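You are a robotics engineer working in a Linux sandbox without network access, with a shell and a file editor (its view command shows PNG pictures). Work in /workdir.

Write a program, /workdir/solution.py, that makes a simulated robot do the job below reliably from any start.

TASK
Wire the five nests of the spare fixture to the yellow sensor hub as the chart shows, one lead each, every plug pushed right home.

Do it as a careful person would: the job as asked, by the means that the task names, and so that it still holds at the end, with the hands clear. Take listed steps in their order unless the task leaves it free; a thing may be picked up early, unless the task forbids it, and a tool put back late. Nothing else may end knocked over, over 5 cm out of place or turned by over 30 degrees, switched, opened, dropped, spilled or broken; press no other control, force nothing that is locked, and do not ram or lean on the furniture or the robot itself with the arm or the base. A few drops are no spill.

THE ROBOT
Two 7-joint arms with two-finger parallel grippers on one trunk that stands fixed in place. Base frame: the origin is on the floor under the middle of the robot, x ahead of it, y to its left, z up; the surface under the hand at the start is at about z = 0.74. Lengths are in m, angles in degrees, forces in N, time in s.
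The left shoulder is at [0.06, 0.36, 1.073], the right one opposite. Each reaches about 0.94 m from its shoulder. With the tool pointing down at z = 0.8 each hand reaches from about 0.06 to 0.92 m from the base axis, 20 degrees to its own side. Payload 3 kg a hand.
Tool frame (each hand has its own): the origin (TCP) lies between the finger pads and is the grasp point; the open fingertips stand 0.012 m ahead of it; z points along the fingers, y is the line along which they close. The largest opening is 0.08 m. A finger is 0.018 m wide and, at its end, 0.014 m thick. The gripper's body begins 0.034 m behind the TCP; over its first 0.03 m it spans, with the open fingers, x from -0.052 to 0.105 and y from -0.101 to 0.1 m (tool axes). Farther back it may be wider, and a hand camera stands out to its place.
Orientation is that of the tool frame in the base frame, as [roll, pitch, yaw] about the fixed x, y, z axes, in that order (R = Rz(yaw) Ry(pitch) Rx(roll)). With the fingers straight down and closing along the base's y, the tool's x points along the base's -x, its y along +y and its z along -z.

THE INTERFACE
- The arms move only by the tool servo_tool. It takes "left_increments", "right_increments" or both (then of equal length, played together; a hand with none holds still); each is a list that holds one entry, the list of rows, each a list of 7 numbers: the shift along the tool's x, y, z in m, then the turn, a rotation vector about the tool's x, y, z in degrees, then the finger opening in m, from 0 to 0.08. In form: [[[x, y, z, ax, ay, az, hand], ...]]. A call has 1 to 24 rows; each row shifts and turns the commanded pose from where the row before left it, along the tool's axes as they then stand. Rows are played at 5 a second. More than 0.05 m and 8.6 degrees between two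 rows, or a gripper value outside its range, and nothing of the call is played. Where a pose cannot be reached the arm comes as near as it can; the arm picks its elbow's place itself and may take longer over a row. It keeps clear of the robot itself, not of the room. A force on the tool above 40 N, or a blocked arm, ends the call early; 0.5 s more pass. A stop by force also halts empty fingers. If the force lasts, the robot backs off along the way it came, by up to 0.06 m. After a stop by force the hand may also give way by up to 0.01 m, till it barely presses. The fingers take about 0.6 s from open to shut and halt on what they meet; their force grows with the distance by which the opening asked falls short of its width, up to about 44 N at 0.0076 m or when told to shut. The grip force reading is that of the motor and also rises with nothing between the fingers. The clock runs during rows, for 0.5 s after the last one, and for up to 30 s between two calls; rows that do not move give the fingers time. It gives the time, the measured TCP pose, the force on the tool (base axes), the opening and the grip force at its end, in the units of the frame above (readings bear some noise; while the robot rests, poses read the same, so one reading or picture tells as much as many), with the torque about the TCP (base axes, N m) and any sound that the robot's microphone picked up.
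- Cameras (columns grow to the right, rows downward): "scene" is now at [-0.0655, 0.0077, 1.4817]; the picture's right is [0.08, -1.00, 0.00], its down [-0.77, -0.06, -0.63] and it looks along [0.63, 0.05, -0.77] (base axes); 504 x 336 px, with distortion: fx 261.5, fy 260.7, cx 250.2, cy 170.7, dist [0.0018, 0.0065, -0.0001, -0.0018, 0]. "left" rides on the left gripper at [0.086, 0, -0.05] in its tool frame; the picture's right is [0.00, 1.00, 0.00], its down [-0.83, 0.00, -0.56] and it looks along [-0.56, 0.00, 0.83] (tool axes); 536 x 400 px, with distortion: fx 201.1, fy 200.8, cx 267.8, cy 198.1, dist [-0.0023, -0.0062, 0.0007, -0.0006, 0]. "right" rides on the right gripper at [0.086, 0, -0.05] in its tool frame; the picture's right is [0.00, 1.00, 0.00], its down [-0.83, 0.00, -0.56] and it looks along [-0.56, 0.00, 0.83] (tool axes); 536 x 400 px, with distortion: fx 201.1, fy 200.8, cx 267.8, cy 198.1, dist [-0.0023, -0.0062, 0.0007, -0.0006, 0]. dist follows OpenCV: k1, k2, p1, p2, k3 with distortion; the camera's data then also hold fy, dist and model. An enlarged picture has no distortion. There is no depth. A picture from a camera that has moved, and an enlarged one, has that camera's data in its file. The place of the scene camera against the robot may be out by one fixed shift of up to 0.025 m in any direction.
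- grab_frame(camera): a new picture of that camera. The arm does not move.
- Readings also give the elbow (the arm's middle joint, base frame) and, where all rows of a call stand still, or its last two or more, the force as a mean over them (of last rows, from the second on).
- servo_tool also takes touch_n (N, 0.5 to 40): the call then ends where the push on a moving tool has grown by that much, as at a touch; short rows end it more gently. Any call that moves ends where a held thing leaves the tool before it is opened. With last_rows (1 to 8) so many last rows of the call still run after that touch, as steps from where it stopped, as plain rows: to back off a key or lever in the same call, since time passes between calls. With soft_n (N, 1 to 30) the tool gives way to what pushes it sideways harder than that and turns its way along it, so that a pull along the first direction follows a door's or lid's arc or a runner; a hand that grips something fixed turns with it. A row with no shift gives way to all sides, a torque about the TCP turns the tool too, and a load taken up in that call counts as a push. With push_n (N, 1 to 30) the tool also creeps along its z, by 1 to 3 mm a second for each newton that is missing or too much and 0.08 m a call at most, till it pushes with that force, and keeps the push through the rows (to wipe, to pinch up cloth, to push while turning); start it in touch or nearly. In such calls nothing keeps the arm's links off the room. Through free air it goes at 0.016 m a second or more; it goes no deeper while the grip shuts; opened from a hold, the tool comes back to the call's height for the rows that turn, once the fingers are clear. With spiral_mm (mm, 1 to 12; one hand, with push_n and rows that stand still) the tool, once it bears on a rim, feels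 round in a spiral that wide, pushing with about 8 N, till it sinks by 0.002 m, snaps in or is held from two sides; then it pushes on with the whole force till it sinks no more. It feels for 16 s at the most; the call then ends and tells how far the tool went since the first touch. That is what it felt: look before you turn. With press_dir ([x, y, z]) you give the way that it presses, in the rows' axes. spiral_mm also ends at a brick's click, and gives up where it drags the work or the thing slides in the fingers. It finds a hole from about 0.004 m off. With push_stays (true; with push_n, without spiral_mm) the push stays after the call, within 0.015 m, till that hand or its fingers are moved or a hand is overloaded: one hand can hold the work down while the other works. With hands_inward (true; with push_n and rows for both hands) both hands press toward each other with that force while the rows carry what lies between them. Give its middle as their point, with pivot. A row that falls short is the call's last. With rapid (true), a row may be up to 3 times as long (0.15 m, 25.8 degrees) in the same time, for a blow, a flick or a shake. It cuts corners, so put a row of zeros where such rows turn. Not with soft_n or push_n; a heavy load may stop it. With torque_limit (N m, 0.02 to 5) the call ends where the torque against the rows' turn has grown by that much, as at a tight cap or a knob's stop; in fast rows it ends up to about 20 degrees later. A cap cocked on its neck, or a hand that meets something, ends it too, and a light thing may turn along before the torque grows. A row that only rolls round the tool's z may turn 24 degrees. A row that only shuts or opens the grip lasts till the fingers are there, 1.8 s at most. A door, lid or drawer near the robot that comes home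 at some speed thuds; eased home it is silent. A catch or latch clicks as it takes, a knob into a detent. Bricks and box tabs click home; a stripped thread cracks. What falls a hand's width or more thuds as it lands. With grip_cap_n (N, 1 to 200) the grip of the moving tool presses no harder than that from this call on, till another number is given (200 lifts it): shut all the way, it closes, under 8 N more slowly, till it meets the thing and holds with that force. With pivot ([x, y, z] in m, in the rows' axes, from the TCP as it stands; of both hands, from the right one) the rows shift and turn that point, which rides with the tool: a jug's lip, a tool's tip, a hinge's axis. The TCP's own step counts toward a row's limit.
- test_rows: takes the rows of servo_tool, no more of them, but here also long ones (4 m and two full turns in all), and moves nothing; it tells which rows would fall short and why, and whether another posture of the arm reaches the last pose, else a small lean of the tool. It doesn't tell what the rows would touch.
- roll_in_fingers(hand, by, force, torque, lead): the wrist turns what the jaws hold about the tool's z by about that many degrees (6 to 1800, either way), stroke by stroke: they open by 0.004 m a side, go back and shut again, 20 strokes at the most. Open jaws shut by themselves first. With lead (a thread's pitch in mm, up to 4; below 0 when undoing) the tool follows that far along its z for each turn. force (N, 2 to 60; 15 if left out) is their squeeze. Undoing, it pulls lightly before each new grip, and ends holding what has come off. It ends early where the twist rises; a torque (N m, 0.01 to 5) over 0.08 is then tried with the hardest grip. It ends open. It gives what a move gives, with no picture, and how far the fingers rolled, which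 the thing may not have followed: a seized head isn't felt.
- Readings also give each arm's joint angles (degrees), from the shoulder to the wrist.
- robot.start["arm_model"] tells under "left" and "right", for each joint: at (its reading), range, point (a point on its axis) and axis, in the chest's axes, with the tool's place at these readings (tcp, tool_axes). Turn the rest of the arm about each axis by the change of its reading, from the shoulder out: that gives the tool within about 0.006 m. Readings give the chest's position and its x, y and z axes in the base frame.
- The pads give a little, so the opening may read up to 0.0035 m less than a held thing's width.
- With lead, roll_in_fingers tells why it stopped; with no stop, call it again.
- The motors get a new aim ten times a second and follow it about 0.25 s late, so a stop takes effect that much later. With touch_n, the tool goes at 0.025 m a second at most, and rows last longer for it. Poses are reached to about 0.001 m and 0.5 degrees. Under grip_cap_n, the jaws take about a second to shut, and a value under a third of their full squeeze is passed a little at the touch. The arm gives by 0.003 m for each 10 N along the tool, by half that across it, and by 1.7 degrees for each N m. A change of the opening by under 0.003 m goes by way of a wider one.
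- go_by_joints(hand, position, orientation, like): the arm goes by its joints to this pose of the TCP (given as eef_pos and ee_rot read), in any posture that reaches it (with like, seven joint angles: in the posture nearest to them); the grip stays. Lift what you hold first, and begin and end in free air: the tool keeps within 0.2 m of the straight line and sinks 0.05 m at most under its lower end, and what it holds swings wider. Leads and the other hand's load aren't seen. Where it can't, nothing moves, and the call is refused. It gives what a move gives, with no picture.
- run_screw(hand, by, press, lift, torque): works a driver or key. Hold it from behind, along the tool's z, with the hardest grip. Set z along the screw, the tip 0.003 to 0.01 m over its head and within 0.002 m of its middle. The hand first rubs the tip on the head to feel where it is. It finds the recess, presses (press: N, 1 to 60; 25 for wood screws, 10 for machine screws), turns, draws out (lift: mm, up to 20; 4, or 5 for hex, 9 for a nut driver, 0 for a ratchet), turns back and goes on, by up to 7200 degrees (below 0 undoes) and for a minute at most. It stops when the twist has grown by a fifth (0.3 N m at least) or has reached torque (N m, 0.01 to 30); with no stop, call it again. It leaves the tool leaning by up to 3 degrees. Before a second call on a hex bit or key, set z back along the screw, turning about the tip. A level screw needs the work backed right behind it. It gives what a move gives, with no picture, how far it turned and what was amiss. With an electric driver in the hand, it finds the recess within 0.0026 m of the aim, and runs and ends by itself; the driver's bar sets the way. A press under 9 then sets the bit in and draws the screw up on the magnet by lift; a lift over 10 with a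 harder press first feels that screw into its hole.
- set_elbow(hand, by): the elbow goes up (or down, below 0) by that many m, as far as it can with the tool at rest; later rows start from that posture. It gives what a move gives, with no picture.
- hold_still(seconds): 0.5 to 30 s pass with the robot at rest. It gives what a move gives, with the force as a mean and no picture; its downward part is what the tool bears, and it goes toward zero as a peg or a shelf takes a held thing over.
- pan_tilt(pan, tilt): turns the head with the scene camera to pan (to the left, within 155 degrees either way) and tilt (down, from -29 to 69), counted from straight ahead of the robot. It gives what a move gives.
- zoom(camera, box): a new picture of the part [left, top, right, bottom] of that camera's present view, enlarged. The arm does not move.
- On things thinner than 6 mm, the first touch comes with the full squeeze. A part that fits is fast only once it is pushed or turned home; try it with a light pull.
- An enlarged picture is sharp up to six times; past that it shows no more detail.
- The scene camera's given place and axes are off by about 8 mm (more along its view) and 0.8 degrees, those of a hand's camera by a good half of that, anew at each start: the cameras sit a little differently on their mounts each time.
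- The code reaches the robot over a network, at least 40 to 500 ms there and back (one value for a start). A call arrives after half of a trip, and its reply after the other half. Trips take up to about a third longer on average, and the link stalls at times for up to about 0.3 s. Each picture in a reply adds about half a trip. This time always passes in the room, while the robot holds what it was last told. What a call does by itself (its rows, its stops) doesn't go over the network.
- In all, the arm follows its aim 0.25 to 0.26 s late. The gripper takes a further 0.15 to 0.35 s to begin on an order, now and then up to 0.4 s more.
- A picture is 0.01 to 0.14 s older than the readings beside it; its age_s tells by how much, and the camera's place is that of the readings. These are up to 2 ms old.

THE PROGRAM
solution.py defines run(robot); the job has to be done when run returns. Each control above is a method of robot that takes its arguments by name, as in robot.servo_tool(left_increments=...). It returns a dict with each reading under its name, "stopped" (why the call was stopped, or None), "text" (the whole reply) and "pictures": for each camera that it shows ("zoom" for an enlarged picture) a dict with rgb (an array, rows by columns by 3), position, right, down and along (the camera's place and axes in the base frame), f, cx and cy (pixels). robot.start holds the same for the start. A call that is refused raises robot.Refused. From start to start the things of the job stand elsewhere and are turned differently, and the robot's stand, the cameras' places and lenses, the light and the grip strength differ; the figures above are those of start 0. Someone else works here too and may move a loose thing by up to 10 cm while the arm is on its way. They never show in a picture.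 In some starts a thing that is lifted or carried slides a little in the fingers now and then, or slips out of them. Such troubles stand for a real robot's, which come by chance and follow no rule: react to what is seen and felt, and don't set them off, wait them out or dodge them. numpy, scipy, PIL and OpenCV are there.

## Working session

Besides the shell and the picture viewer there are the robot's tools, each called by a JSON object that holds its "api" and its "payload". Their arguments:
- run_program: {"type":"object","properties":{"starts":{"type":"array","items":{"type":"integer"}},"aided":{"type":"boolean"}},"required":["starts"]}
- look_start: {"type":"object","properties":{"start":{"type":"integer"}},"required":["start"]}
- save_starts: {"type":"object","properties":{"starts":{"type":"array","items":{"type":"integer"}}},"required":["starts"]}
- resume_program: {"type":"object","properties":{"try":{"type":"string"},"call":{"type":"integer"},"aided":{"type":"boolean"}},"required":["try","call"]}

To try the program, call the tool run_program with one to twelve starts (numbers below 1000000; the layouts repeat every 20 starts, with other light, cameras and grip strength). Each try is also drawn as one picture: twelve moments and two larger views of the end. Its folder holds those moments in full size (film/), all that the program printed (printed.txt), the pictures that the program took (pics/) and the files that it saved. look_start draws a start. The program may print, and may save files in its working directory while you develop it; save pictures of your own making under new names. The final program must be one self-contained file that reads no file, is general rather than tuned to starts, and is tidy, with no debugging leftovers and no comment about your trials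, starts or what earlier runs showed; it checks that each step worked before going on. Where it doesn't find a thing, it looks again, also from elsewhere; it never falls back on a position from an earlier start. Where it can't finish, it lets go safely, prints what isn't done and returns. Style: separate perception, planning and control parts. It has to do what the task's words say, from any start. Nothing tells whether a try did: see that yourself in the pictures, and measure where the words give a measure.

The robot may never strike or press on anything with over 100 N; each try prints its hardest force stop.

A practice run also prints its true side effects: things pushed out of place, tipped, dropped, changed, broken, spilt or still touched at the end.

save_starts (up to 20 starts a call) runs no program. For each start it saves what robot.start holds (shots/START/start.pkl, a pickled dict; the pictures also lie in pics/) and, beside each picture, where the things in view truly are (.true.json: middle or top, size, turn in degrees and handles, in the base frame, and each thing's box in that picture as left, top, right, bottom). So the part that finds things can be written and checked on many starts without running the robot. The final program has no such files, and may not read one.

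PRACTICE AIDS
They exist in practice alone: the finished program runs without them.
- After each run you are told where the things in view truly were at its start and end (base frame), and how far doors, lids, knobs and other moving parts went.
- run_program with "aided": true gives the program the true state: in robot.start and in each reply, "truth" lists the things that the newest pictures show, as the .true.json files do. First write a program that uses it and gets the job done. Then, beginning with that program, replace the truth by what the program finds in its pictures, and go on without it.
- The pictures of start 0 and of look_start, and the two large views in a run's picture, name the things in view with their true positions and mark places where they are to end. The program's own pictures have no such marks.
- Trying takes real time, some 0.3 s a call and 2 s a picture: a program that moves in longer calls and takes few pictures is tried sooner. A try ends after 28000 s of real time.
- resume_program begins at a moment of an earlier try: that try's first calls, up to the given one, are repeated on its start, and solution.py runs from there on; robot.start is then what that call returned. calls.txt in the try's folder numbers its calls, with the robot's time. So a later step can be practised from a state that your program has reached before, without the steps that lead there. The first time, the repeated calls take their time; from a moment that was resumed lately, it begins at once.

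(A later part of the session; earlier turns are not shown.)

```bash
cd /workdir && cat build.sh && wc -l src/*.py && cat src/0_head.py src/3_ctl.py
```

```text
#!/bin/bash
cd /workdir
if [ "$1" = final ]; then cat src/0_head.py src/1_perc.py src/2_plan.py src/3_ctl.py src/4_job.py > solution.py
else cat src/0_head.py src/1_perc.py src/2_plan.py src/3_ctl.py src/4_job.py $1 src/dev.py > solution.py; fi
python3 -c "exec(open('solution.py').read())"
   53 src/0_head.py
  514 src/1_perc.py
  295 src/2_plan.py
  111 src/3_ctl.py
  486 src/4_job.py
   75 src/dev.py
   79 src/x1.py
   20 src/x2.py
    5 src/x3.py
 1638 total
"""Wire the five nests of the spare fixture to the sensor hub, as the chart shows.

Each lead is lifted by one plug, so that the other one hangs straight down. The free hand takes
the hanging plug at a slant that suits the upright sockets; then the hands change places and the
first hand does likewise. The plugs are measured in the fingers, pushed home and tried by a pull.
Lengths are in metres, angles in degrees, forces in newtons.
"""
from contextlib import suppress
from dataclasses import dataclass
from itertools import product

import cv2
import numpy as np
from scipy.ndimage import maximum_filter
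from scipy.optimize import least_squares, linear_sum_assignment
from scipy.spatial.transform import Rotation

HANDS = ("left", "right")
SIDE = {"left": 1, "right": -1}
OTHER = {"left": "right", "right": "left"}
UP = np.array([0.0, 0.0, 1.0])
FINGERS_DOWN = np.diag([-1.0, 1.0, -1.0])
SHOULDER = {hand: np.array([0.06, 0.36 * SIDE[hand], 1.073]) for hand in HANDS}
ARM_LENGTH, WRIST_BEHIND, WRIST_ASIDE = 0.719, 0.207, 0.088

TABLE_Z = 0.74
SOCKET_HEIGHT = 0.034
NEST_PITCH, HUB_PITCH = 0.093, 0.054
PLUG_LENGTH, PLUG_RADIUS, PIN_LENGTH = 0.058, 0.007, 0.012


def unit(vectors):
    vectors = np.asarray(vectors, float)
    return vectors / np.linalg.norm(vectors, axis=-1, keepdims=True)


def level(heading):
    """The horizontal direction at this heading."""
    angle = np.radians(heading)
    return np.stack([np.cos(angle), np.sin(angle), np.zeros_like(angle)], axis=-1)


def heading_of(vector):
    return np.degrees(np.arctan2(vector[1], vector[0]))


def wrapped(angle, near):
    """The same direction as `angle`, within half a turn of `near`."""
    return near + (angle - near + 180) % 360 - 180


class Trouble(Exception):
    """A step did not work."""


# ----------------------------------------------------------------------------------- control

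class Arms:
    """Smooth moves of one or both tools, and their readings."""

    MAX_ROWS, ROW_TIME, ROW_TURN = 24, 0.2, 8.2
    FELL_SHORT = "out of reach"
    PARK_JOINTS = np.array([-6, -25, -11, 139, -5, 65, -105])

    def __init__(self, robot):
        self.robot, self.reading = robot, robot.start
        self.opening = dict.fromkeys(HANDS, 0.08)
        self.pose = {hand: self.measured(hand, 0) for hand in HANDS}
        self.sounds, self.last_stop = [], None

    def measured(self, hand, near_yaw):
        axes = Rotation.from_euler("xyz", self.reading[hand + "_ee_rot"], degrees=True).as_matrix()
        return Pose.from_axes(self.reading[hand + "_eef_pos"], axes, near_yaw)

    def gap(self, hand):
        return self.reading[hand + "_finger_gap"]

    def holds(self, hand):
        return self.opening[hand] == 0 and self.gap(hand) > 0.001

    def note(self, reading):
        """Keep a reply. Gives why its call ended early, or None."""
        self.reading = reading
        self.sounds += [line for line in reading["text"].splitlines() if line.startswith("heard")]
        return reading["stopped"] or (self.FELL_SHORT if self.FELL_SHORT in reading["text"] else None)

    def count(self, sound):
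        return sum(line.count(sound) for line in self.sounds)

    def rest(self, seconds=0.5):
        """Wait, then take the measured poses as those that the next rows start from."""
        self.note(self.robot.hold_still(seconds=seconds))
        self.pose = {hand: self.measured(hand, self.pose[hand].yaw) for hand in HANDS}

    def play(self, rows, **options):
        increments = {hand + "_increments": [np.asarray(rows[hand], float).tolist()] for hand in rows}
        return self.note(self.robot.servo_tool(**increments, **options))

    def rows(self, hand, start, goal, shares):
        path = [start.towards(goal, share) for share in shares]
        return np.array([[*a.to_tool(b.at), *Rotation.from_matrix(a.axes.T @ b.axes).as_rotvec(degrees=True),
                          self.opening[hand]] for a, b in zip(path, path[1:])])

    def glide(self, goals, speed, **options):
        """Move toward the goals, easing in and out. Gives why the move ended early, or None."""
        starts, needed = dict(self.pose), 2
        for hand, goal in goals.items():
            rows = self.rows(hand, starts[hand], goal, np.linspace(0, 1, 13))
            needed = max(needed, 24 * np.linalg.norm(rows[:, :3], axis=1).max() / (speed * self.ROW_TIME),
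                         24 * np.linalg.norm(rows[:, 3:6], axis=1).max() / self.ROW_TURN)
        calls = int(np.ceil(needed / self.MAX_ROWS))
        time = np.linspace(0, 1, int(np.ceil(needed / calls)) + 1)
        for call in range(calls):
            shares = (call + time - np.sin(2 * np.pi * time) / (2 * np.pi)) / calls
            stop = self.play({hand: self.rows(hand, starts[hand], goal, shares) for hand, goal in goals.items()},
                             **options)
            for hand, goal in goals.items():
                self.pose[hand] = starts[hand].towards(goal, shares.mean() if stop else shares[-1])
            if stop:
                self.rest()
                return stop
        return None

    def attempt(self, goals, speed=0.24, opening=None, **options):
        """Take the hands to their goals, in up to three goes if an arm lags. Tells whether they got there."""
        self.opening.update(opening or {})
        for _ in range(3):
            self.last_stop = self.glide(goals, speed, **options)
            if self.last_stop != self.FELL_SHORT:
                break
        return not self.last_stop

    def move(self, goals, *args, **options):
        if not self.attempt(goals, *args, **options):
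            raise Trouble(f"a move ended early: {self.last_stop}")

    def grip(self, hand, opening):
        self.opening[hand] = opening
        self.play({hand: [[0, 0, 0, 0, 0, 0, opening]] * 3})

    def press(self, hand, newtons, **options):
        """Push straight down, with the tool otherwise standing still."""
        down = (-UP @ self.pose[hand].axes).tolist()
        self.play({hand: [[0, 0, 0, 0, 0, 0, self.opening[hand]]] * 8}, push_n=newtons, press_dir=down, **options)
        self.rest()

    def rise(self, hand, height, **options):
        pose = self.pose[hand]
        return pose.at[2] > height - 0.005 or self.attempt({hand: pose.placed([*pose.at[:2], height])}, **options)

    def park(self, *hands):
        """Take empty hands up and out to their own sides, and unwind the arms there."""
        for hand in hands:
            self.rise(hand, 1.03)
        self.attempt({hand: park_pose(hand) for hand in hands}, opening=dict.fromkeys(hands, 0.08))
        for hand in hands:
            if abs(self.reading[hand + "_joint angles"] - self.PARK_JOINTS)[2:].max() > 60:
                goal = park_pose(hand)
                turn = Rotation.from_matrix(goal.axes).as_euler("xyz", degrees=True)
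                with suppress(self.robot.Refused):
                    self.note(self.robot.go_by_joints(hand=hand, position=goal.at.tolist(), orientation=turn.tolist(),
                                                      like=self.PARK_JOINTS.tolist()))
                    self.pose[hand] = goal
                    self.rest()
```

```bash
cd /workdir && cat src/4_job.py
```

```text
# ----------------------------------------------------------------------------------- the job

def survey(arms, cameras):
    """Find the sockets and read the chart. Gives the bench and the pairs of sockets to join."""
    arms.park(*HANDS)
    hub = find_hub(cameras.frame("scene"))
    for pan, tilt in ((0, 50), (15, 55), (-15, 45)):
        if hub is None:
            cameras.turn_head(pan, tilt)
            hub = find_hub(cameras.frame("scene"))
    if hub is None:
        raise Trouble("the hub is not to be seen")
    sockets = measure_sockets(arms, cameras, hub)
    forward = unit(np.cross(sockets[0] - sockets[4], UP))
    cameras.errors["scene"][:3] = cameras.whole("scene").axes @ ((sockets[7] - 0.009 * forward - hub) * [1, 1, 0])
    lines, foot = study_chart(arms, cameras, sockets[2])
    return Bench(sockets, foot), [(nest, 5 + socket) for nest, socket in lines]


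def measure_sockets(arms, cameras, hub):
    sightings = []
    for spare in (0, 1, 2):
        for hand in HANDS:
            for pose in survey_poses(hand, hub, spare):
                arms.attempt({hand: pose})
                arms.rest(0.7)
                view = cameras.frame(hand)
                sightings.append((hand, view, find_rings(view, hub + [0.06, 0, 0])))
            arms.park(hand)
        found = locate_sockets(sightings, hub)
        if found:
            cameras.errors.update(found[1])
            return found[0]
    raise Trouble("the sockets are not to be seen")


def study_chart(arms, cameras, middle_nest):
    """The chart's lines, and the two ends of its lower edge."""
    for camera, shift in product(("scene", *HANDS), (0, 0.12, -0.12)):
        middle = middle_nest + [0.27, shift, 0.1]
        if camera in HANDS:
            arms.park(OTHER[camera])
            arms.attempt({camera: looking_pose(middle, 0, 20, 0.45)})
            arms.rest()
        view = cameras.around(camera, middle, (0.05, 0.26, 0.13)).upright()
        flat = chart_homography(view.rgb)
        if flat is None:
            continue
        corners = chart_corners(flat) - [view.picture["cx"], view.picture["cy"]]
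        rays = corners / view.picture["f"] @ view.axes[:2] + view.axes[2]
        view = cameras.zoom(camera, view.eye + rays, 1.05).upright()
        flat = chart_homography(view.rgb)
        lines = None if flat is None else read_chart(view.rgb, flat)
        if lines:
            return lines, view.on_table(chart_corners(flat)[:2])
    raise Trouble("the chart cannot be read")


class Wiring:
    """Wires one pair of sockets after another, choosing each step from what the hands hold."""

    MAX_TROUBLES, MAX_CATCHES = 20, 3

    def __init__(self, arms, cameras, bench, pairs):
        self.arms, self.cameras, self.bench = arms, cameras, bench
        self.pairs = wiring_order(bench, pairs)
        self.filled, self.raised = set(), set()
        self.grips = {}
        self.missed = []
        self.sockets = self.station = None
        self.troubles = self.catches = self.pops = 0

    def unfinished(self):
        return [ends for ends in self.pairs if not self.filled.issuperset(ends)]

    def holders(self):
        """The hands that hold something. `grips` keeps those whose plug lies fit for a socket."""
        self.arms.rest()
        holders = [hand for hand in HANDS if self.arms.holds(hand)]
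        self.grips = {hand: grip for hand, grip in self.grips.items()
                      if hand in holders and self.arms.gap(hand) > 0.012}
        return holders

    def wire_all(self):
        while self.unfinished():
            self.join(max(self.unfinished(), key=lambda ends: len(self.filled.intersection(ends))))
            if self.arms.count("pop") > self.pops or not self.unfinished():
                self.inspect()

    def join(self, ends):
        self.sockets = share_sockets(self.bench, ends)
        while not self.filled.issuperset(ends):
            try:
                self.next_step()
            except (Trouble, self.arms.robot.Refused) as trouble:
                print(f"{names(ends)}: {trouble}")
                self.troubles += 1
                if self.troubles >= self.MAX_TROUBLES:
                    raise Trouble("too many steps have failed") from trouble

    def next_step(self):
        holders = self.holders()
        loose = [hand for hand in HANDS if self.sockets[hand] not in self.filled]
        raised = [hand for hand in HANDS if self.sockets[hand] in self.raised]
        if raised:
            self.unplug(raised[0])
        elif len(loose) == 1 and loose[0] in self.grips:
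            self.plug_in(loose[0])
        elif len(loose) == 1:
            self.unplug(OTHER[loose[0]])
        elif not holders:
            self.pick()
        elif len(holders) == 1 and self.catches >= self.MAX_CATCHES:
            self.lay_down(holders[0])
        elif len(holders) == 1:
            self.hold_up(holders[0])
            self.catch(OTHER[holders[0]])
        elif len(self.grips) < 2:
            self.hand_over(min(HANDS, key=lambda hand: hand in self.grips))
        else:
            hand = min(HANDS, key=self.sockets.get)
            self.carry(hand)
            self.plug_in(hand)

    def inspect(self):
        """Look at the seated plugs, and strike out those that are no longer right home."""
        doubtful, faults = set(self.filled), {}
        self.pops = self.arms.count("pop")
        for hand, pose in inspection_poses(self.bench):
            if not doubtful:
                break
            self.arms.attempt({hand: pose})
            self.arms.rest()
            for socket in sorted(doubtful):
                mouth = self.bench.sockets[socket]
                state = socket_state(self.cameras.around(hand, mouth + 0.02 * UP, (0.02, 0.02, 0.03)), mouth)
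                if state == "home":
                    doubtful.remove(socket)
                elif state:
                    faults[socket] = state
            self.arms.park(hand)
        self.filled -= doubtful.intersection(faults)
        self.raised |= {socket for socket in doubtful if faults.get(socket) == "raised"}

    def let_go(self):
        """Put down whatever the hands still hold."""
        holders = self.holders()
        if len(holders) == 2:
            self.hand_over(holders.pop())
        for hand in holders:
            if self.filled.isdisjoint(self.sockets.values()):
                self.lay_down(hand)
            else:
                self.put_down(hand, Pose(self.bench.hub + [-0.07, 0, 0.076], self.arms.pose[hand].yaw))

    # Taking a lead from the table

    def table_views(self, by_hand):
        """For each hand, a view of the table on its side and the part of it to search."""
        views = {}
        for hand in HANDS:
            inner = self.bench.hub[1] + 0.12 * SIDE[hand]
            middle = np.array([self.bench.hub[0] + 0.11, (inner + 0.62 * SIDE[hand]) / 2, TABLE_Z])
            reach = (0.24, abs(middle[1] - inner))
            if by_hand:
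                self.arms.attempt({hand: looking_pose(middle, -90 * SIDE[hand], -22, 0.45)})
                self.arms.rest()
            view = self.cameras.around(hand if by_hand else "scene", middle, (0.2, reach[1] - 0.03, 0))
            views[hand] = view, middle, reach
            if by_hand:
                self.arms.park(hand)
        return views

    def misses_at(self, place):
        return sum(np.linalg.norm(place - missed) < 0.03 for missed in self.missed)

    def pick(self):
        """Take a lead by a plug, the one next to the fixture first; else lay one out anew."""
        self.arms.park(*HANDS)
        obstacles, choices, self.catches = self.bench.obstacles(self.filled), [], 0
        for by_hand in (False, True):
            views = self.table_views(by_hand)
            for hand, (view, middle, reach) in views.items():
                for plug in find_lying_plugs(view, middle, reach):
                    grasp = plan_plug_grasp(hand, plug, obstacles, view.cable_at)
                    misses, distance = self.misses_at(plug.middle), abs(plug.middle[1] - self.bench.hub[1])
                    if grasp and misses < 2:
                        choices.append((0.3 * grasp.cost + 3 * misses + 4 * distance, plug, grasp))
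            if choices:
                break
        else:
            return self.lay_out_anew(views, obstacles)
        _, plug, grasp = min(choices, key=lambda choice: choice[0])
        self.missed.append(plug.middle)
        self.station = plan_station(self.bench, grasp.hand)
        self.take_plug(plug, grasp, obstacles)
        self.lift(grasp.hand)
        self.missed.pop()

    def take_plug(self, plug, grasp, obstacles):
        arms, hand = self.arms, grasp.hand
        above = Pose(grasp.pose.at, grasp.pose.yaw)
        arms.move({hand: above.shifted(0.27 * UP)}, opening={hand: 0.08})
        arms.move({hand: above.shifted(0.1 * UP)})
        arms.rest()
        view = self.cameras.around(hand, plug.middle, (0.07, 0.07, 0))
        seen = find_lying_plugs(view, plug.middle, (0.06, 0.06))
        grasps = [plan_plug_grasp(hand, near, obstacles, view.cable_at) for near in seen]
        grasp = min(filter(None, grasps), key=lambda grasp: grasp.cost, default=None)
        if grasp is None or grasp.cost > 4 * self.misses_at(plug.middle):
            raise Trouble("from close by, the plug is gone or has no room round it")
        self.close_on_table(grasp)
        gap = arms.gap(hand)
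        if not 0.011 < gap < 0.0165:
            arms.grip(hand, grasp.opening)
            raise Trouble(f"the fingers closed to {gap * 1000:.0f} mm, not on a plug")

    def close_on_table(self, grasp):
        """Feel down to the table with the fingertips, then shut them."""
        arms, hand, pose = self.arms, grasp.hand, grasp.pose
        arms.move({hand: pose.shifted(0.06 * UP)}, opening={hand: grasp.opening})
        arms.move({hand: pose.shifted(0.022 * UP)}, 0.1)
        arms.rest()
        arms.attempt({hand: pose.shifted(0.004 * UP)}, 0.015, touch_n=3)
        if arms.pose[hand].at[2] < pose.at[2] + 0.006:
            arms.attempt({hand: pose.shifted(-0.004 * UP)}, 0.005, touch_n=3)
        arms.rest()
        if arms.pose[hand].at[2] > pose.at[2] + 0.0058:
            raise Trouble("the hand touched something above the table")
        arms.move({hand: arms.pose[hand].shifted(0.0006 * UP)})
        arms.grip(hand, 0)
        arms.rest()

    def lay_out_anew(self, views, obstacles):
        """Pinch a loose cable, lift its lead and lay it down where there is room."""
        arms, places = self.arms, []
        for hand, (view, middle, reach) in views.items():
            grid = plane_grid(middle, reach, 0.004).reshape(-1, 3)
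            for place in grid[view.cable_at(grid) & view.shows(grid)]:
                if place[0] < self.bench.hub[0] + 0.25:
                    room = min(clearance(place, obstacles), 0.1) - max(0.46 - place[0], 0)
                    places.append((self.misses_at(place) * 0.1 - room, hand, place))
        if not places:
            raise Trouble("no loose lead is to be seen")
        _, hand, place = min(places, key=lambda choice: choice[0])
        self.missed.append(place)
        views = []
        for yaw, slant in ((-90, -10), (-30, -10), (-150, -10), (-90, -45)):
            arms.attempt({hand: looking_pose(place, yaw * SIDE[hand], slant, 0.33)})
            arms.rest()
            views.append(self.cameras.around(hand, place + 0.03 * UP, (0.08, 0.08, 0.03)))
        grasps = [plan_cable_grasp(hand, *piece, obstacles) for piece in find_cable(views, place, 0.08)]
        grasp = min(filter(None, grasps), default=None,
                    key=lambda grasp: grasp.cost + 2 * self.misses_at(grasp.pose.at))
        if grasp is None:
            raise Trouble("the cable has no room round it")
        self.missed.append(grasp.pose.at)
        arms.move({hand: grasp.pose.placed([*grasp.pose.at[:2], 1.0])}, opening={hand: grasp.opening})
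        self.close_on_table(grasp)
        if not arms.holds(hand):
            raise Trouble("the fingers missed the cable")
        self.lift(hand)
        self.lay_down(hand)

    def lift(self, hand):
        """Raise a lead till it hangs free. One that is caught fast is put back."""
        arms, start = self.arms, self.arms.pose[hand]
        top = Pose([min(start.at[0], 0.6), start.at[1], TABLE_Z + 0.54], start.yaw, 25 * level(0))
        for goal in (start.shifted(0.1 * UP), top):
            if not arms.attempt({hand: goal}, 0.1, touch_n=5):
                if not arms.holds(hand):
                    raise Trouble("the lead has slipped out")
                arms.attempt({hand: start.shifted(0.02 * UP)}, 0.1)
                arms.grip(hand, 0.03)
                raise Trouble("the lead is caught fast")

    def lay_down(self, hand):
        *way, above = laying_poses(self.bench, hand)
        self.arms.park(OTHER[hand])
        for pose in way:
            self.arms.move({hand: pose}, 0.12)
        self.put_down(hand, above)

    def put_down(self, hand, above):
        """Set a plug down on the table. A cable is let go while it hangs, so that no loop gets round a finger."""
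        arms = self.arms
        arms.move({hand: above}, 0.12)
        if arms.gap(hand) > 0.008:
            arms.attempt({hand: above.shifted(-0.095 * UP)}, 0.025, touch_n=2.5)
        arms.grip(hand, 0.03)
        arms.rest(1)
        arms.attempt({hand: arms.pose[hand].shifted(0.015 * UP - 0.05 * level(above.yaw))}, 0.05)
        arms.park(hand)

    # Getting both plugs into the fingers at the right slant

    def expected_plug(self, holder):
        side = cable_side(holder, self.bench, self.sockets[holder]) if holder in self.grips else 0
        return hanging_plug(hold_pose(holder, self.station), side)

    def hold_up(self, hand):
        """Let the lead hang from this hand at the station."""
        arms, goal = self.arms, hold_pose(hand, self.station)
        if np.linalg.norm(arms.pose[hand].at - goal.at) > 0.05:
            arms.park(OTHER[hand])
            if arms.pose[hand].at[2] < TABLE_Z + 0.4:
                self.lift(hand)
            arms.move({hand: goal}, 0.12)

    def steady_plug(self, hand, place):
        """The hanging plug, once it has stopped swinging."""
        plugs = []
        for look in range(14):
            self.arms.rest((0.5, 0.85)[look % 2] if look < 6 else 2 + 0.35 * (look % 2))
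            reach = 0.03 if plugs else 0.045
            plug = find_hanging_plug(self.cameras.around(hand, place, (0.015, 0.015, reach + 0.025)), place, reach, 12)
            if plug:
                plugs.append(plug)
                place = np.mean([plug.middle for plug in plugs[-4:]], axis=0)
                if len(plugs) > 2 and np.ptp([plug.middle for plug in plugs[-3:]], axis=0).max() < 0.005:
                    place = np.mean([plug.middle for plug in plugs[-3:]], axis=0)
                    break
            elif look > len(plugs) + 2:
                break
        if len(plugs) < 3:
            raise Trouble("the hanging plug is not to be seen from close by")
        return Plug(place, unit(np.median([plug.axis for plug in plugs[-5:]], axis=0)))

    def catch(self, hand):
        """Take the hanging plug at a slant, and measure how it lies in the fingers."""
        arms, side = self.arms, cable_side(hand, self.bench, self.sockets[hand])
        expected = self.expected_plug(OTHER[hand])
        self.catches += 1
        for back, up, aside in ((0.12, 0.04, 0.02), (0.16, 0.02, -0.04), (0.16, 0.1, 0.07)):
            arms.move({hand: catch_pose(hand, expected, side, back, up, aside)}, opening={hand: 0.08})
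            arms.rest(1)
            rough = find_hanging_plug(self.cameras.frame(hand), expected.middle, 0.09, 2)
            if rough:
                break
        else:
            raise Trouble("no plug hangs at the station")
        arms.move({hand: catch_pose(hand, Plug(rough.middle, -UP), side, 0.07, 0.015, 0.022)}, 0.15)
        plug = self.steady_plug(hand, rough.middle)
        arms.move({hand: catch_pose(hand, plug, side, aside=0.022)}, 0.08)
        arms.move({hand: catch_pose(hand, plug, side)}, 0.03, opening={hand: 0.032})
        arms.grip(hand, 0)
        arms.rest()
        grip = find_held_plug([self.cameras.in_fingers(hand)])
        if not (0.012 < arms.gap(hand) < 0.016 and grip_is_good(grip)):
            arms.grip(hand, 0.08)
            raise Trouble("the caught plug does not lie well in the fingers")
        self.grips[hand], self.catches = grip, 0

    def hand_over(self, hand):
        """Let go of this hand's plug, so that it hangs from the other hand."""
        arms, holder = self.arms, OTHER[hand]
        arms.move({each: halfway_pose(each, self.station) for each in HANDS})
        arms.move({holder: hold_pose(holder, self.station), hand: release_pose(hand, self.expected_plug(holder))})
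        if not arms.holds(holder):
            raise Trouble("the upper plug has slipped out")
        arms.grip(hand, 0.026)
        arms.rest(1.5)
        arms.grip(hand, 0.08)

    # Plugging

    def carry(self, first):
        """Bring the first plug over its socket, and the second to where it waits."""
        arms, second = self.arms, OTHER[first]
        goals = {first: plugging_pose(first, self.grips[first], self.bench, self.sockets[first]).shifted(0.15 * UP),
                 second: waiting_pose(second, self.bench, self.sockets)}
        arms.move({hand: goals[hand].towards(arms.pose[hand], 0.5).placed(
            self.station + [0, 0.13 * SIDE[hand], 0.17]) for hand in HANDS})
        arms.move({hand: Pose.slanted([*goal.at[:2], 1.07], goal.yaw, 10) for hand, goal in goals.items()})
        arms.move(goals)

    def plug_in(self, hand):
        """Push the held plug home, try it by a light pull and let go of it."""
        arms, socket, grip = self.arms, self.sockets[hand], self.grips[hand]
        for spiral, known in ((4, grip), (6, None), (8, None)):
            views = []
            for height in (0.13, 0.06):
                arms.move({hand: plugging_pose(hand, grip, self.bench, socket).shifted(height * UP)}, 0.15)
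                arms.rest()
                views.append(self.cameras.in_fingers(hand))
            grip = find_held_plug(views, known)
            if not (arms.holds(hand) and grip_is_good(grip)):
                break
            if self.push_home(hand, plugging_pose(hand, grip, self.bench, socket), spiral):
                pops = arms.count("pop")
                self.withdraw(hand)
                if arms.count("pop") > pops and arms.holds(OTHER[hand]):
                    raise Trouble("the plug was pulled out again")
                return self.filled.add(socket)
        del self.grips[hand]
        arms.rise(hand, 0.96)
        raise Trouble("the plug does not go home" if grip_is_good(grip) else "the plug has shifted in the fingers")

    def push_home(self, hand, mouth, spiral):
        """Press till the latch snaps. Tells whether the plug is in and withstands a light pull."""
        arms, snaps = self.arms, self.arms.count("snap")

        def depth():
            return mouth.at[2] - arms.pose[hand].at[2]

        arms.move({hand: mouth.shifted(0.015 * UP)}, 0.06)
        for height in (0.005, 0.003):
            arms.rest()
            arms.attempt({hand: mouth.shifted(height * UP)}, 0.025, touch_n=4)
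        arms.press(hand, 22, spiral_mm=spiral)
        if arms.count("snap") == snaps and depth() > 0.003:
            arms.attempt({hand: mouth.shifted(-depth() * UP)}, 0.01, touch_n=8)
            arms.press(hand, 30)
        if depth() < (0.007 if arms.count("snap") > snaps else PIN_LENGTH - 0.0005):
            return False
        if arms.attempt({hand: arms.pose[hand].shifted(0.003 * UP)}, 0.003, touch_n=3.5):
            return False
        arms.press(hand, 18)
        return True

    def withdraw(self, hand):
        """Let go of a seated plug and rise. If a cable holds the hand back, try another way out."""
        arms = self.arms
        arms.grip(hand, 0.028)
        seat = arms.pose[hand]
        clear = seat.shifted(-0.03 * seat.axes[:, 2] - 0.015 * level(seat.yaw))
        if not arms.attempt({hand: clear}, 0.05, touch_n=6):
            arms.rise(hand, seat.at[2] + 0.06, speed=0.05, touch_n=6)
        for low in exit_poses(clear):
            arms.attempt({hand: low}, 0.05, touch_n=4)
            if arms.rise(hand, 1.05, speed=0.05, touch_n=4):
                break
            arms.attempt({hand: arms.pose[hand].placed(low.at)}, 0.05)
        arms.park(hand)

    def unplug(self, hand):
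        """Take a plug out of its socket again, to start afresh with it."""
        arms, other, socket = self.arms, OTHER[hand], self.sockets[hand]
        if arms.holds(other):
            arms.move({other: waiting_pose(other, self.bench, self.sockets)})
        else:
            arms.park(other)
        seat = plugging_pose(hand, USUAL_GRIP, self.bench, socket).shifted(-PIN_LENGTH * UP)
        side = cable_side(hand, self.bench, socket) * seat.axes[:, 1]
        outside = seat.shifted(0.035 * (UP - level(seat.yaw)))
        arms.rise(hand, 1.0)
        arms.move({hand: outside.shifted(0.2 * UP)}, opening={hand: 0.036})
        arms.move({hand: outside.shifted(0.06 * UP)}, 0.15)
        arms.rest()
        for goal in (outside, seat.shifted(0.01 * UP - 0.008 * side), seat):
            arms.move({hand: goal}, 0.05, touch_n=8)
        arms.grip(hand, 0)
        self.raised.discard(socket)
        if not 0.012 < arms.gap(hand) < 0.0165:
            if not arms.holds(hand):
                self.filled.discard(socket)
            self.withdraw(hand)
            raise Trouble("the fingers did not close on a seated plug")
        self.filled.discard(socket)
        arms.move({hand: seat.shifted(0.03 * UP)}, 0.03)
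        arms.rise(hand, 0.96, speed=0.1, touch_n=5)
        grip = find_held_plug([self.cameras.in_fingers(hand)])
        if grip_is_good(grip):
            self.grips[hand] = grip


def names(ends):
    return f"nest {ends[0] + 1} to hub {'ABCDE'[ends[1] - 5]}"


def run(robot):
    arms, wiring = Arms(robot), None
    cameras = Cameras(robot, arms)
    try:
        wiring = Wiring(arms, cameras, *survey(arms, cameras))
        wiring.wire_all()
        print("All five leads are wired.")
    except (Trouble, robot.Refused) as trouble:
        left = ", ".join(map(names, wiring.unfinished())) if wiring else "all five leads"
        print(f"Giving up, as {trouble}. Not done: {left}.")
        with suppress(Trouble, robot.Refused):
            if wiring:
                wiring.let_go()
    arms.park(*HANDS)
```

```bash
cd /workdir && cat src/2_plan.py
```

```text
# ---------------------------------------------------------------------------------- planning

@dataclass
class Pose:
    """A tool pose: from fingers down it is turned by `yaw`, then the fingers lean along `lean`.

    `lean` is a level vector in degrees. The yaw is not wrapped: it says which way the wrist winds.
    """
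    at: np.ndarray
    yaw: float = 0.0
    lean: np.ndarray = (0.0, 0.0, 0.0)

    def __post_init__(self):
        self.at, self.lean = np.array(self.at, float), np.array(self.lean, float)

    @classmethod
    def slanted(cls, at, yaw, slant):
        """Leaning away from the camera, so that a plug gripped at this slant is upright."""
        return cls(at, yaw, slant * level(yaw))

    @classmethod
    def from_axes(cls, at, axes, near_yaw):
        swing = np.cross(-UP, axes[:, 2])
        swing *= np.arctan2(np.linalg.norm(swing), -axes[2, 2]) / max(np.linalg.norm(swing), 1e-9)
        yaw = heading_of(Rotation.from_rotvec(-swing).apply(-axes[:, 0]))
        return cls(at, wrapped(yaw, near_yaw), np.degrees(np.cross(UP, swing)))

    @property
    def axes(self):
        swing = Rotation.from_rotvec(np.cross(self.lean, UP), degrees=True)
        return (swing * Rotation.from_euler("z", self.yaw, degrees=True)).as_matrix() @ FINGERS_DOWN

    def placed(self, at):
        return Pose(at, self.yaw, self.lean)

    def shifted(self, by):
        return self.placed(self.at + by)

    def towards(self, other, share):
        return Pose(self.at + share * (other.at - self.at), self.yaw + share * (other.yaw - self.yaw),
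                    self.lean + share * (other.lean - self.lean))

    def to_base(self, points):
        return self.at + np.asarray(points, float) @ self.axes.T

    def to_tool(self, points):
        return (np.asarray(points, float) - self.at) @ self.axes


@dataclass
class Block:
    """An obstacle that stands on the table: a rectangle in its own level frame, up to `top`."""
    origin: np.ndarray
    forward: np.ndarray
    along: tuple
    across: tuple
    top: float

    def distances(self, points):
        offsets = points - self.origin
        u, v = offsets @ self.forward, offsets @ np.cross(UP, self.forward)
        return np.max([self.along[0] - u, u - self.along[1], self.across[0] - v, v - self.across[1],
                       points[..., 2] - self.top], axis=0)


@dataclass
class Bench:
    """Where the sockets and the chart are. Sockets 0 to 4 are the nests', 5 to 9 the hub's."""
    sockets: np.ndarray
    chart_foot: np.ndarray

    @property
    def forward(self):
        return unit(np.cross(self.sockets[0] - self.sockets[4], UP))

    @property
    def hub(self):
        return self.sockets[7]

    def fixture(self):
        """Plate, nest bodies, their two walls and the hub, measured from the middle nest's socket."""
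        parts = (((-0.024, 0.170), (-0.230, 0.250), 0.011), ((-0.016, 0.166), (-0.204, 0.224), 0.035),
                 ((0.020, 0.064), (-0.204, 0.224), 0.059), ((0.122, 0.168), (-0.204, 0.224), 0.059),
                 ((-0.120, -0.068), (-0.135, 0.155), 0.035), ((-0.110, -0.080), (-0.152, 0.172), 0.008))
        return [Block(self.sockets[2], self.forward, along, across, TABLE_Z + height)
                for along, across, height in parts]

    def obstacles(self, filled=()):
        left, right = self.chart_foot
        half = np.linalg.norm(left - right) / 2 + 0.015
        chart = Block((left + right) / 2, unit(np.cross(left - right, UP)), (-0.015, 0.18), (-half, half),
                      TABLE_Z + 0.28)
        plugs = [Block(self.sockets[socket], self.forward, (-0.012, 0.012), (-0.012, 0.012), TABLE_Z + 0.12)
                 for socket in filled]
        return self.fixture() + [chart] + plugs


def hand_points(opening):
    """Points on the fingers, the palm and the camera, in the tool's frame."""
    half = 500 * opening
    fingers = [(x, side * (half + y), z) for x in (-9, 0, 9) for side in (-1, 1)
               for y, z in ((0, 12), (7, 12), (14, 12), (15, 0), (20, -12), (27, -24), (34, -34))]
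    palm = [(x, y, z) for y in np.linspace(-102, 102, 25) for x, z in ((-26, -50), (-16, -34), (16, -34), (26, -50))]
    camera = [(x, y, z) for y in (-16, 0, 16) for x, z in ((-52, -47), (-30, -47), (74, -61), (93, -47), (112, -72))]
    wrist = [(*(55 * way[:2]), z) for way in level(np.arange(0, 360, 30)) for z in (-110, -200)]
    return np.array(fingers + palm + camera + wrist, float) / 1000


def clearance(points, obstacles):
    return min(block.distances(points).min() for block in obstacles)


@dataclass
class Grasp:
    cost: float
    hand: str
    pose: Pose
    opening: float


def grasp_on_table(hand, place, heading, tilt, opening):
    """The pose in which the fingertips rest on the table, on both sides of something at `place`."""
    pose = Pose(place, wrapped(heading, -60 * SIDE[hand]), tilt * level(heading + 90))
    lift = TABLE_Z - pose.to_base(hand_points(opening))[:, 2].min()
    return pose.shifted(lift * pose.axes[:, 2] / pose.axes[2, 2])


def plan_plug_grasp(hand, plug, obstacles, cable_at):
    """The cheapest grasp of a lying plug, with its tip toward the camera, or None."""
    grasps = []
    for behind, askew, tilt in product((0.036, 0.028, 0.020), (0, -12, 12, -24, 24), (0, -8, 8, -14, 14)):
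        opening = 0.028 - 0.0005 * abs(tilt) + 0.00025 * abs(askew)
        pose = grasp_on_table(hand, plug.at(behind), heading_of(-plug.axis) + askew, tilt, opening)
        room = clearance(pose.to_base(hand_points(opening)), obstacles)
        if room > 0.0025 and pose.to_base([0, 0, 0.012])[2] < TABLE_Z + 0.0065 and within_reach(hand, pose):
            cost = (askew / 24) ** 2 + (tilt / 11) ** 2 + (0.036 - behind) / 0.04 + max(0.008 - room, 0) / 0.003
            swept = plane_grid(np.array([0, 0, 0.009]), (0.011, opening / 2 + 0.016), 0.002).reshape(-1, 3)
            cost += min(60 * cable_at(pose.to_base(swept)).mean(), 4)
            grasps.append(Grasp(cost, hand, pose, opening))
    return min(grasps, key=lambda grasp: grasp.cost, default=None)


def plan_cable_grasp(hand, place, direction, obstacles):
    """The cheapest pinch of the cable where it runs through `place`, or None."""
    grasps, opening = [], 0.022
    for askew, raised in product((0, 180, -25, 25, 155, 205), (0, 0.002, 0.004)):
        pose = grasp_on_table(hand, place, heading_of(direction) + askew, 0, opening)
        pose = pose.shifted(max(place[2] - 0.007 + raised - TABLE_Z, 0) * UP)
        room = clearance(pose.shifted(0.003 * UP).to_base(hand_points(opening)), obstacles)
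        if room > 0.0025 and within_reach(hand, pose):
            cost = abs(wrapped(2 * askew, 0)) / 50 + raised / 0.004 + max(0.012 - room, 0) / 0.005 \
                + (place[2] - TABLE_Z) / 0.02 + 3 * abs(direction[2]) + abs(pose.yaw + 60 * SIDE[hand]) / 180
            grasps.append(Grasp(cost, hand, pose, opening))
    return min(grasps, key=lambda grasp: grasp.cost, default=None)


def within_reach(hand, pose):
    """Whether the elbow is still a little bent in this pose."""
    x, y, z = pose.to_tool(SHOULDER[hand])
    return np.hypot(np.hypot(x, y) - WRIST_ASIDE, z + WRIST_BEHIND) < ARM_LENGTH - 0.011


def laying_poses(bench, hand):
    """The way along which a hanging lead is laid out beside the fixture, trailing straight behind the fingers."""
    x, y = max(bench.hub[0] - 0.02, 0.47), np.clip(bench.hub[1] + 0.43 * SIDE[hand], -0.54, 0.54)
    return (Pose([min(x + 0.26, 0.76), y, TABLE_Z + 0.6], 0, 45 * level(0)),
            Pose([x + 0.1, y, TABLE_Z + 0.11]), Pose([x, y, TABLE_Z + 0.11]))


def looking_pose(place, yaw, slant, distance):
    """The pose in which the hand's camera looks at a place from this distance."""
    pose = Pose.slanted(place, yaw, slant)
    return pose.placed(pose.to_base(np.array([0.563, 0, -0.826]) * distance - [0.086, 0, -0.05]))


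def park_pose(hand):
    return Pose([0.45, 0.5 * SIDE[hand], 1.1], -90 * SIDE[hand])


def survey_poses(hand, hub, spare):
    """Poses from which a hand's camera sees both rows of sockets; `spare` raises and shifts them."""
    side = SIDE[hand]
    middle = hub + [0.06, 0.04 * spare * side, 0.02 * spare]
    return [looking_pose(middle + [ahead, aside * side, 0], yaw * side, slant, 0.235) for yaw, slant, ahead, aside
            in ((-60, -15, 0, 0.03), (0, -24, 0, 0), (0, 5, 0.085, 0), (50, -34, 0, 0.03))]


def inspection_poses(bench):
    """Hands and poses from which the seated plugs are seen from the side, over the cables."""
    middle = (bench.hub + bench.sockets[2]) / 2 + 0.02 * UP
    return [(hand, looking_pose(middle + [0, aside * SIDE[hand], 0], yaw * SIDE[hand], 10, 0.32))
            for yaw, aside in ((-20, 0.05), (-55, 0.07)) for hand in HANDS]


def plan_station(bench, hand):
    """Where a lead is handed over: on this hand's side, as far out as the other one reaches."""
    x = min(bench.hub[0] + 0.05, 0.58)
    across = np.sqrt(0.785 ** 2 - (x - SHOULDER[hand][0]) ** 2) - abs(SHOULDER[hand][1])
    return np.array([x, SIDE[hand] * across, 1.01])


def hold_pose(hand, station):
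    """The pose, with the camera on top, from which a lead's far plug hangs near the station."""
    ahead = level(-50 * SIDE[hand])
    return Pose(station + 0.04 * ahead + 0.43 * UP, -230 * SIDE[hand], 70 * ahead)


def cable_side(hand, bench, socket):
    """On which side, along the tool's y, the cable is to pass the box that stands out of the palm.

    It is the side that faces the other hand at the socket; on the far side it would be hooked.
    """
    return SIDE[hand] * (1 if socket_yaw(hand, bench, socket) else -1)


def hanging_plug(hold, side):
    """Where the far plug is expected. `side` is the cable's side, or 0 if picked off the table."""
    if side:
        return Plug(hold.to_base([0, 0.024 * side, -0.095]) - 0.417 * UP, -UP)
    return Plug(hold.to_base([0, 0, -0.013]) - 0.47 * UP, -UP)


def catch_pose(hand, plug, side, back=0.0, up=0.0, aside=0.0):
    """The pose in which the fingers close on a hanging plug at a slant, or one short of it."""
    yaw = -80 * SIDE[hand]
    ahead, across = level(yaw), side * level(yaw + 90)
    slant = np.clip(29 + np.degrees(np.arctan2(plug.axis @ ahead, -plug.axis[2])), 18, 58)
    place = plug.middle - 0.0115 * plug.axis - (back + 0.001) * ahead + up * UP - aside * across
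    return Pose(place, yaw, slant * ahead + 12 * across)


def release_pose(hand, plug):
    """The pose in which a plug picked off the table already stands much as it will hang."""
    return Pose.slanted(plug.middle + 0.022 * UP, -80 * SIDE[hand], 72)


def halfway_pose(hand, station):
    """Between holding and catching, and to the hand's own side, so that the two pass each other."""
    return Pose(station + [0, 0.13 * SIDE[hand], 0.2], -155 * SIDE[hand], 48 * level(-60 * SIDE[hand]))


USUAL_GRIP = Plug(np.array([0.004, 0, 0.011]), unit([0.46, 0, 0.89]))


def slant_of(grip):
    return np.degrees(np.arctan2(grip.axis[0], grip.axis[2]))


def grip_is_good(grip):
    """Whether a plug that lies like this in the tool's frame can be pushed into a socket."""
    if grip is None:
        return False
    across_pads = grip.middle[0] - (grip.middle[2] - 0.003) * grip.axis[0] / grip.axis[2]
    return 14 < slant_of(grip) < 39 and 0.003 < grip.middle[2] < 0.018 and abs(across_pads) < 0.008


def socket_yaw(hand, bench, socket):
    """The hand stays outside the two rows, behind a nest or before the hub, if it reaches that far."""
    behind = Pose.slanted(bench.sockets[socket] + 0.18 * UP, -180 * SIDE[hand], 30)
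    return behind.yaw if socket < 5 and within_reach(hand, behind) else 0


def plugging_pose(hand, grip, bench, socket):
    """The pose in which the held plug stands upright with its tip in the socket's mouth."""
    pose = Pose.slanted(bench.sockets[socket], socket_yaw(hand, bench, socket), min(slant_of(grip), 30))
    return pose.placed(pose.to_base(-grip.at(0)))


def waiting_pose(hand, bench, sockets):
    """Where a hand keeps its plug, with the cable slack, while the other one works at its socket."""
    yaw = socket_yaw(hand, bench, sockets[hand])
    place = [bench.sockets[sockets[hand]][0], bench.sockets[sockets[OTHER[hand]]][1] + 0.21 * SIDE[hand], 0.95]
    return Pose.slanted(place - 0.02 * level(yaw), yaw, 12)


def exit_poses(start):
    """Poses from which to rise off a plug: with the palm's box level or lowered, cables slide off it."""
    place = start.at - 0.02 * level(start.yaw) + 0.035 * UP
    return [Pose.slanted(place, start.yaw + turn, slant) for turn, slant in ((0, 0), (40, -20), (-40, -20), (0, 25))]


def share_sockets(bench, ends):
    """Which hand takes which of two sockets, so that the arms do not cross."""
    return dict(zip(HANDS, sorted(ends, key=lambda socket: -bench.sockets[socket][1])))


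def wiring_order(bench, pairs):
    """First the nests that must be reached across the hub, then the others from the middle outward."""
    def rank(ends):
        yaws = [socket_yaw(hand, bench, socket) for hand, socket in share_sockets(bench, ends).items()]
        return any(yaws), abs(ends[0] - 1.9)

    return sorted(pairs, key=rank)
```

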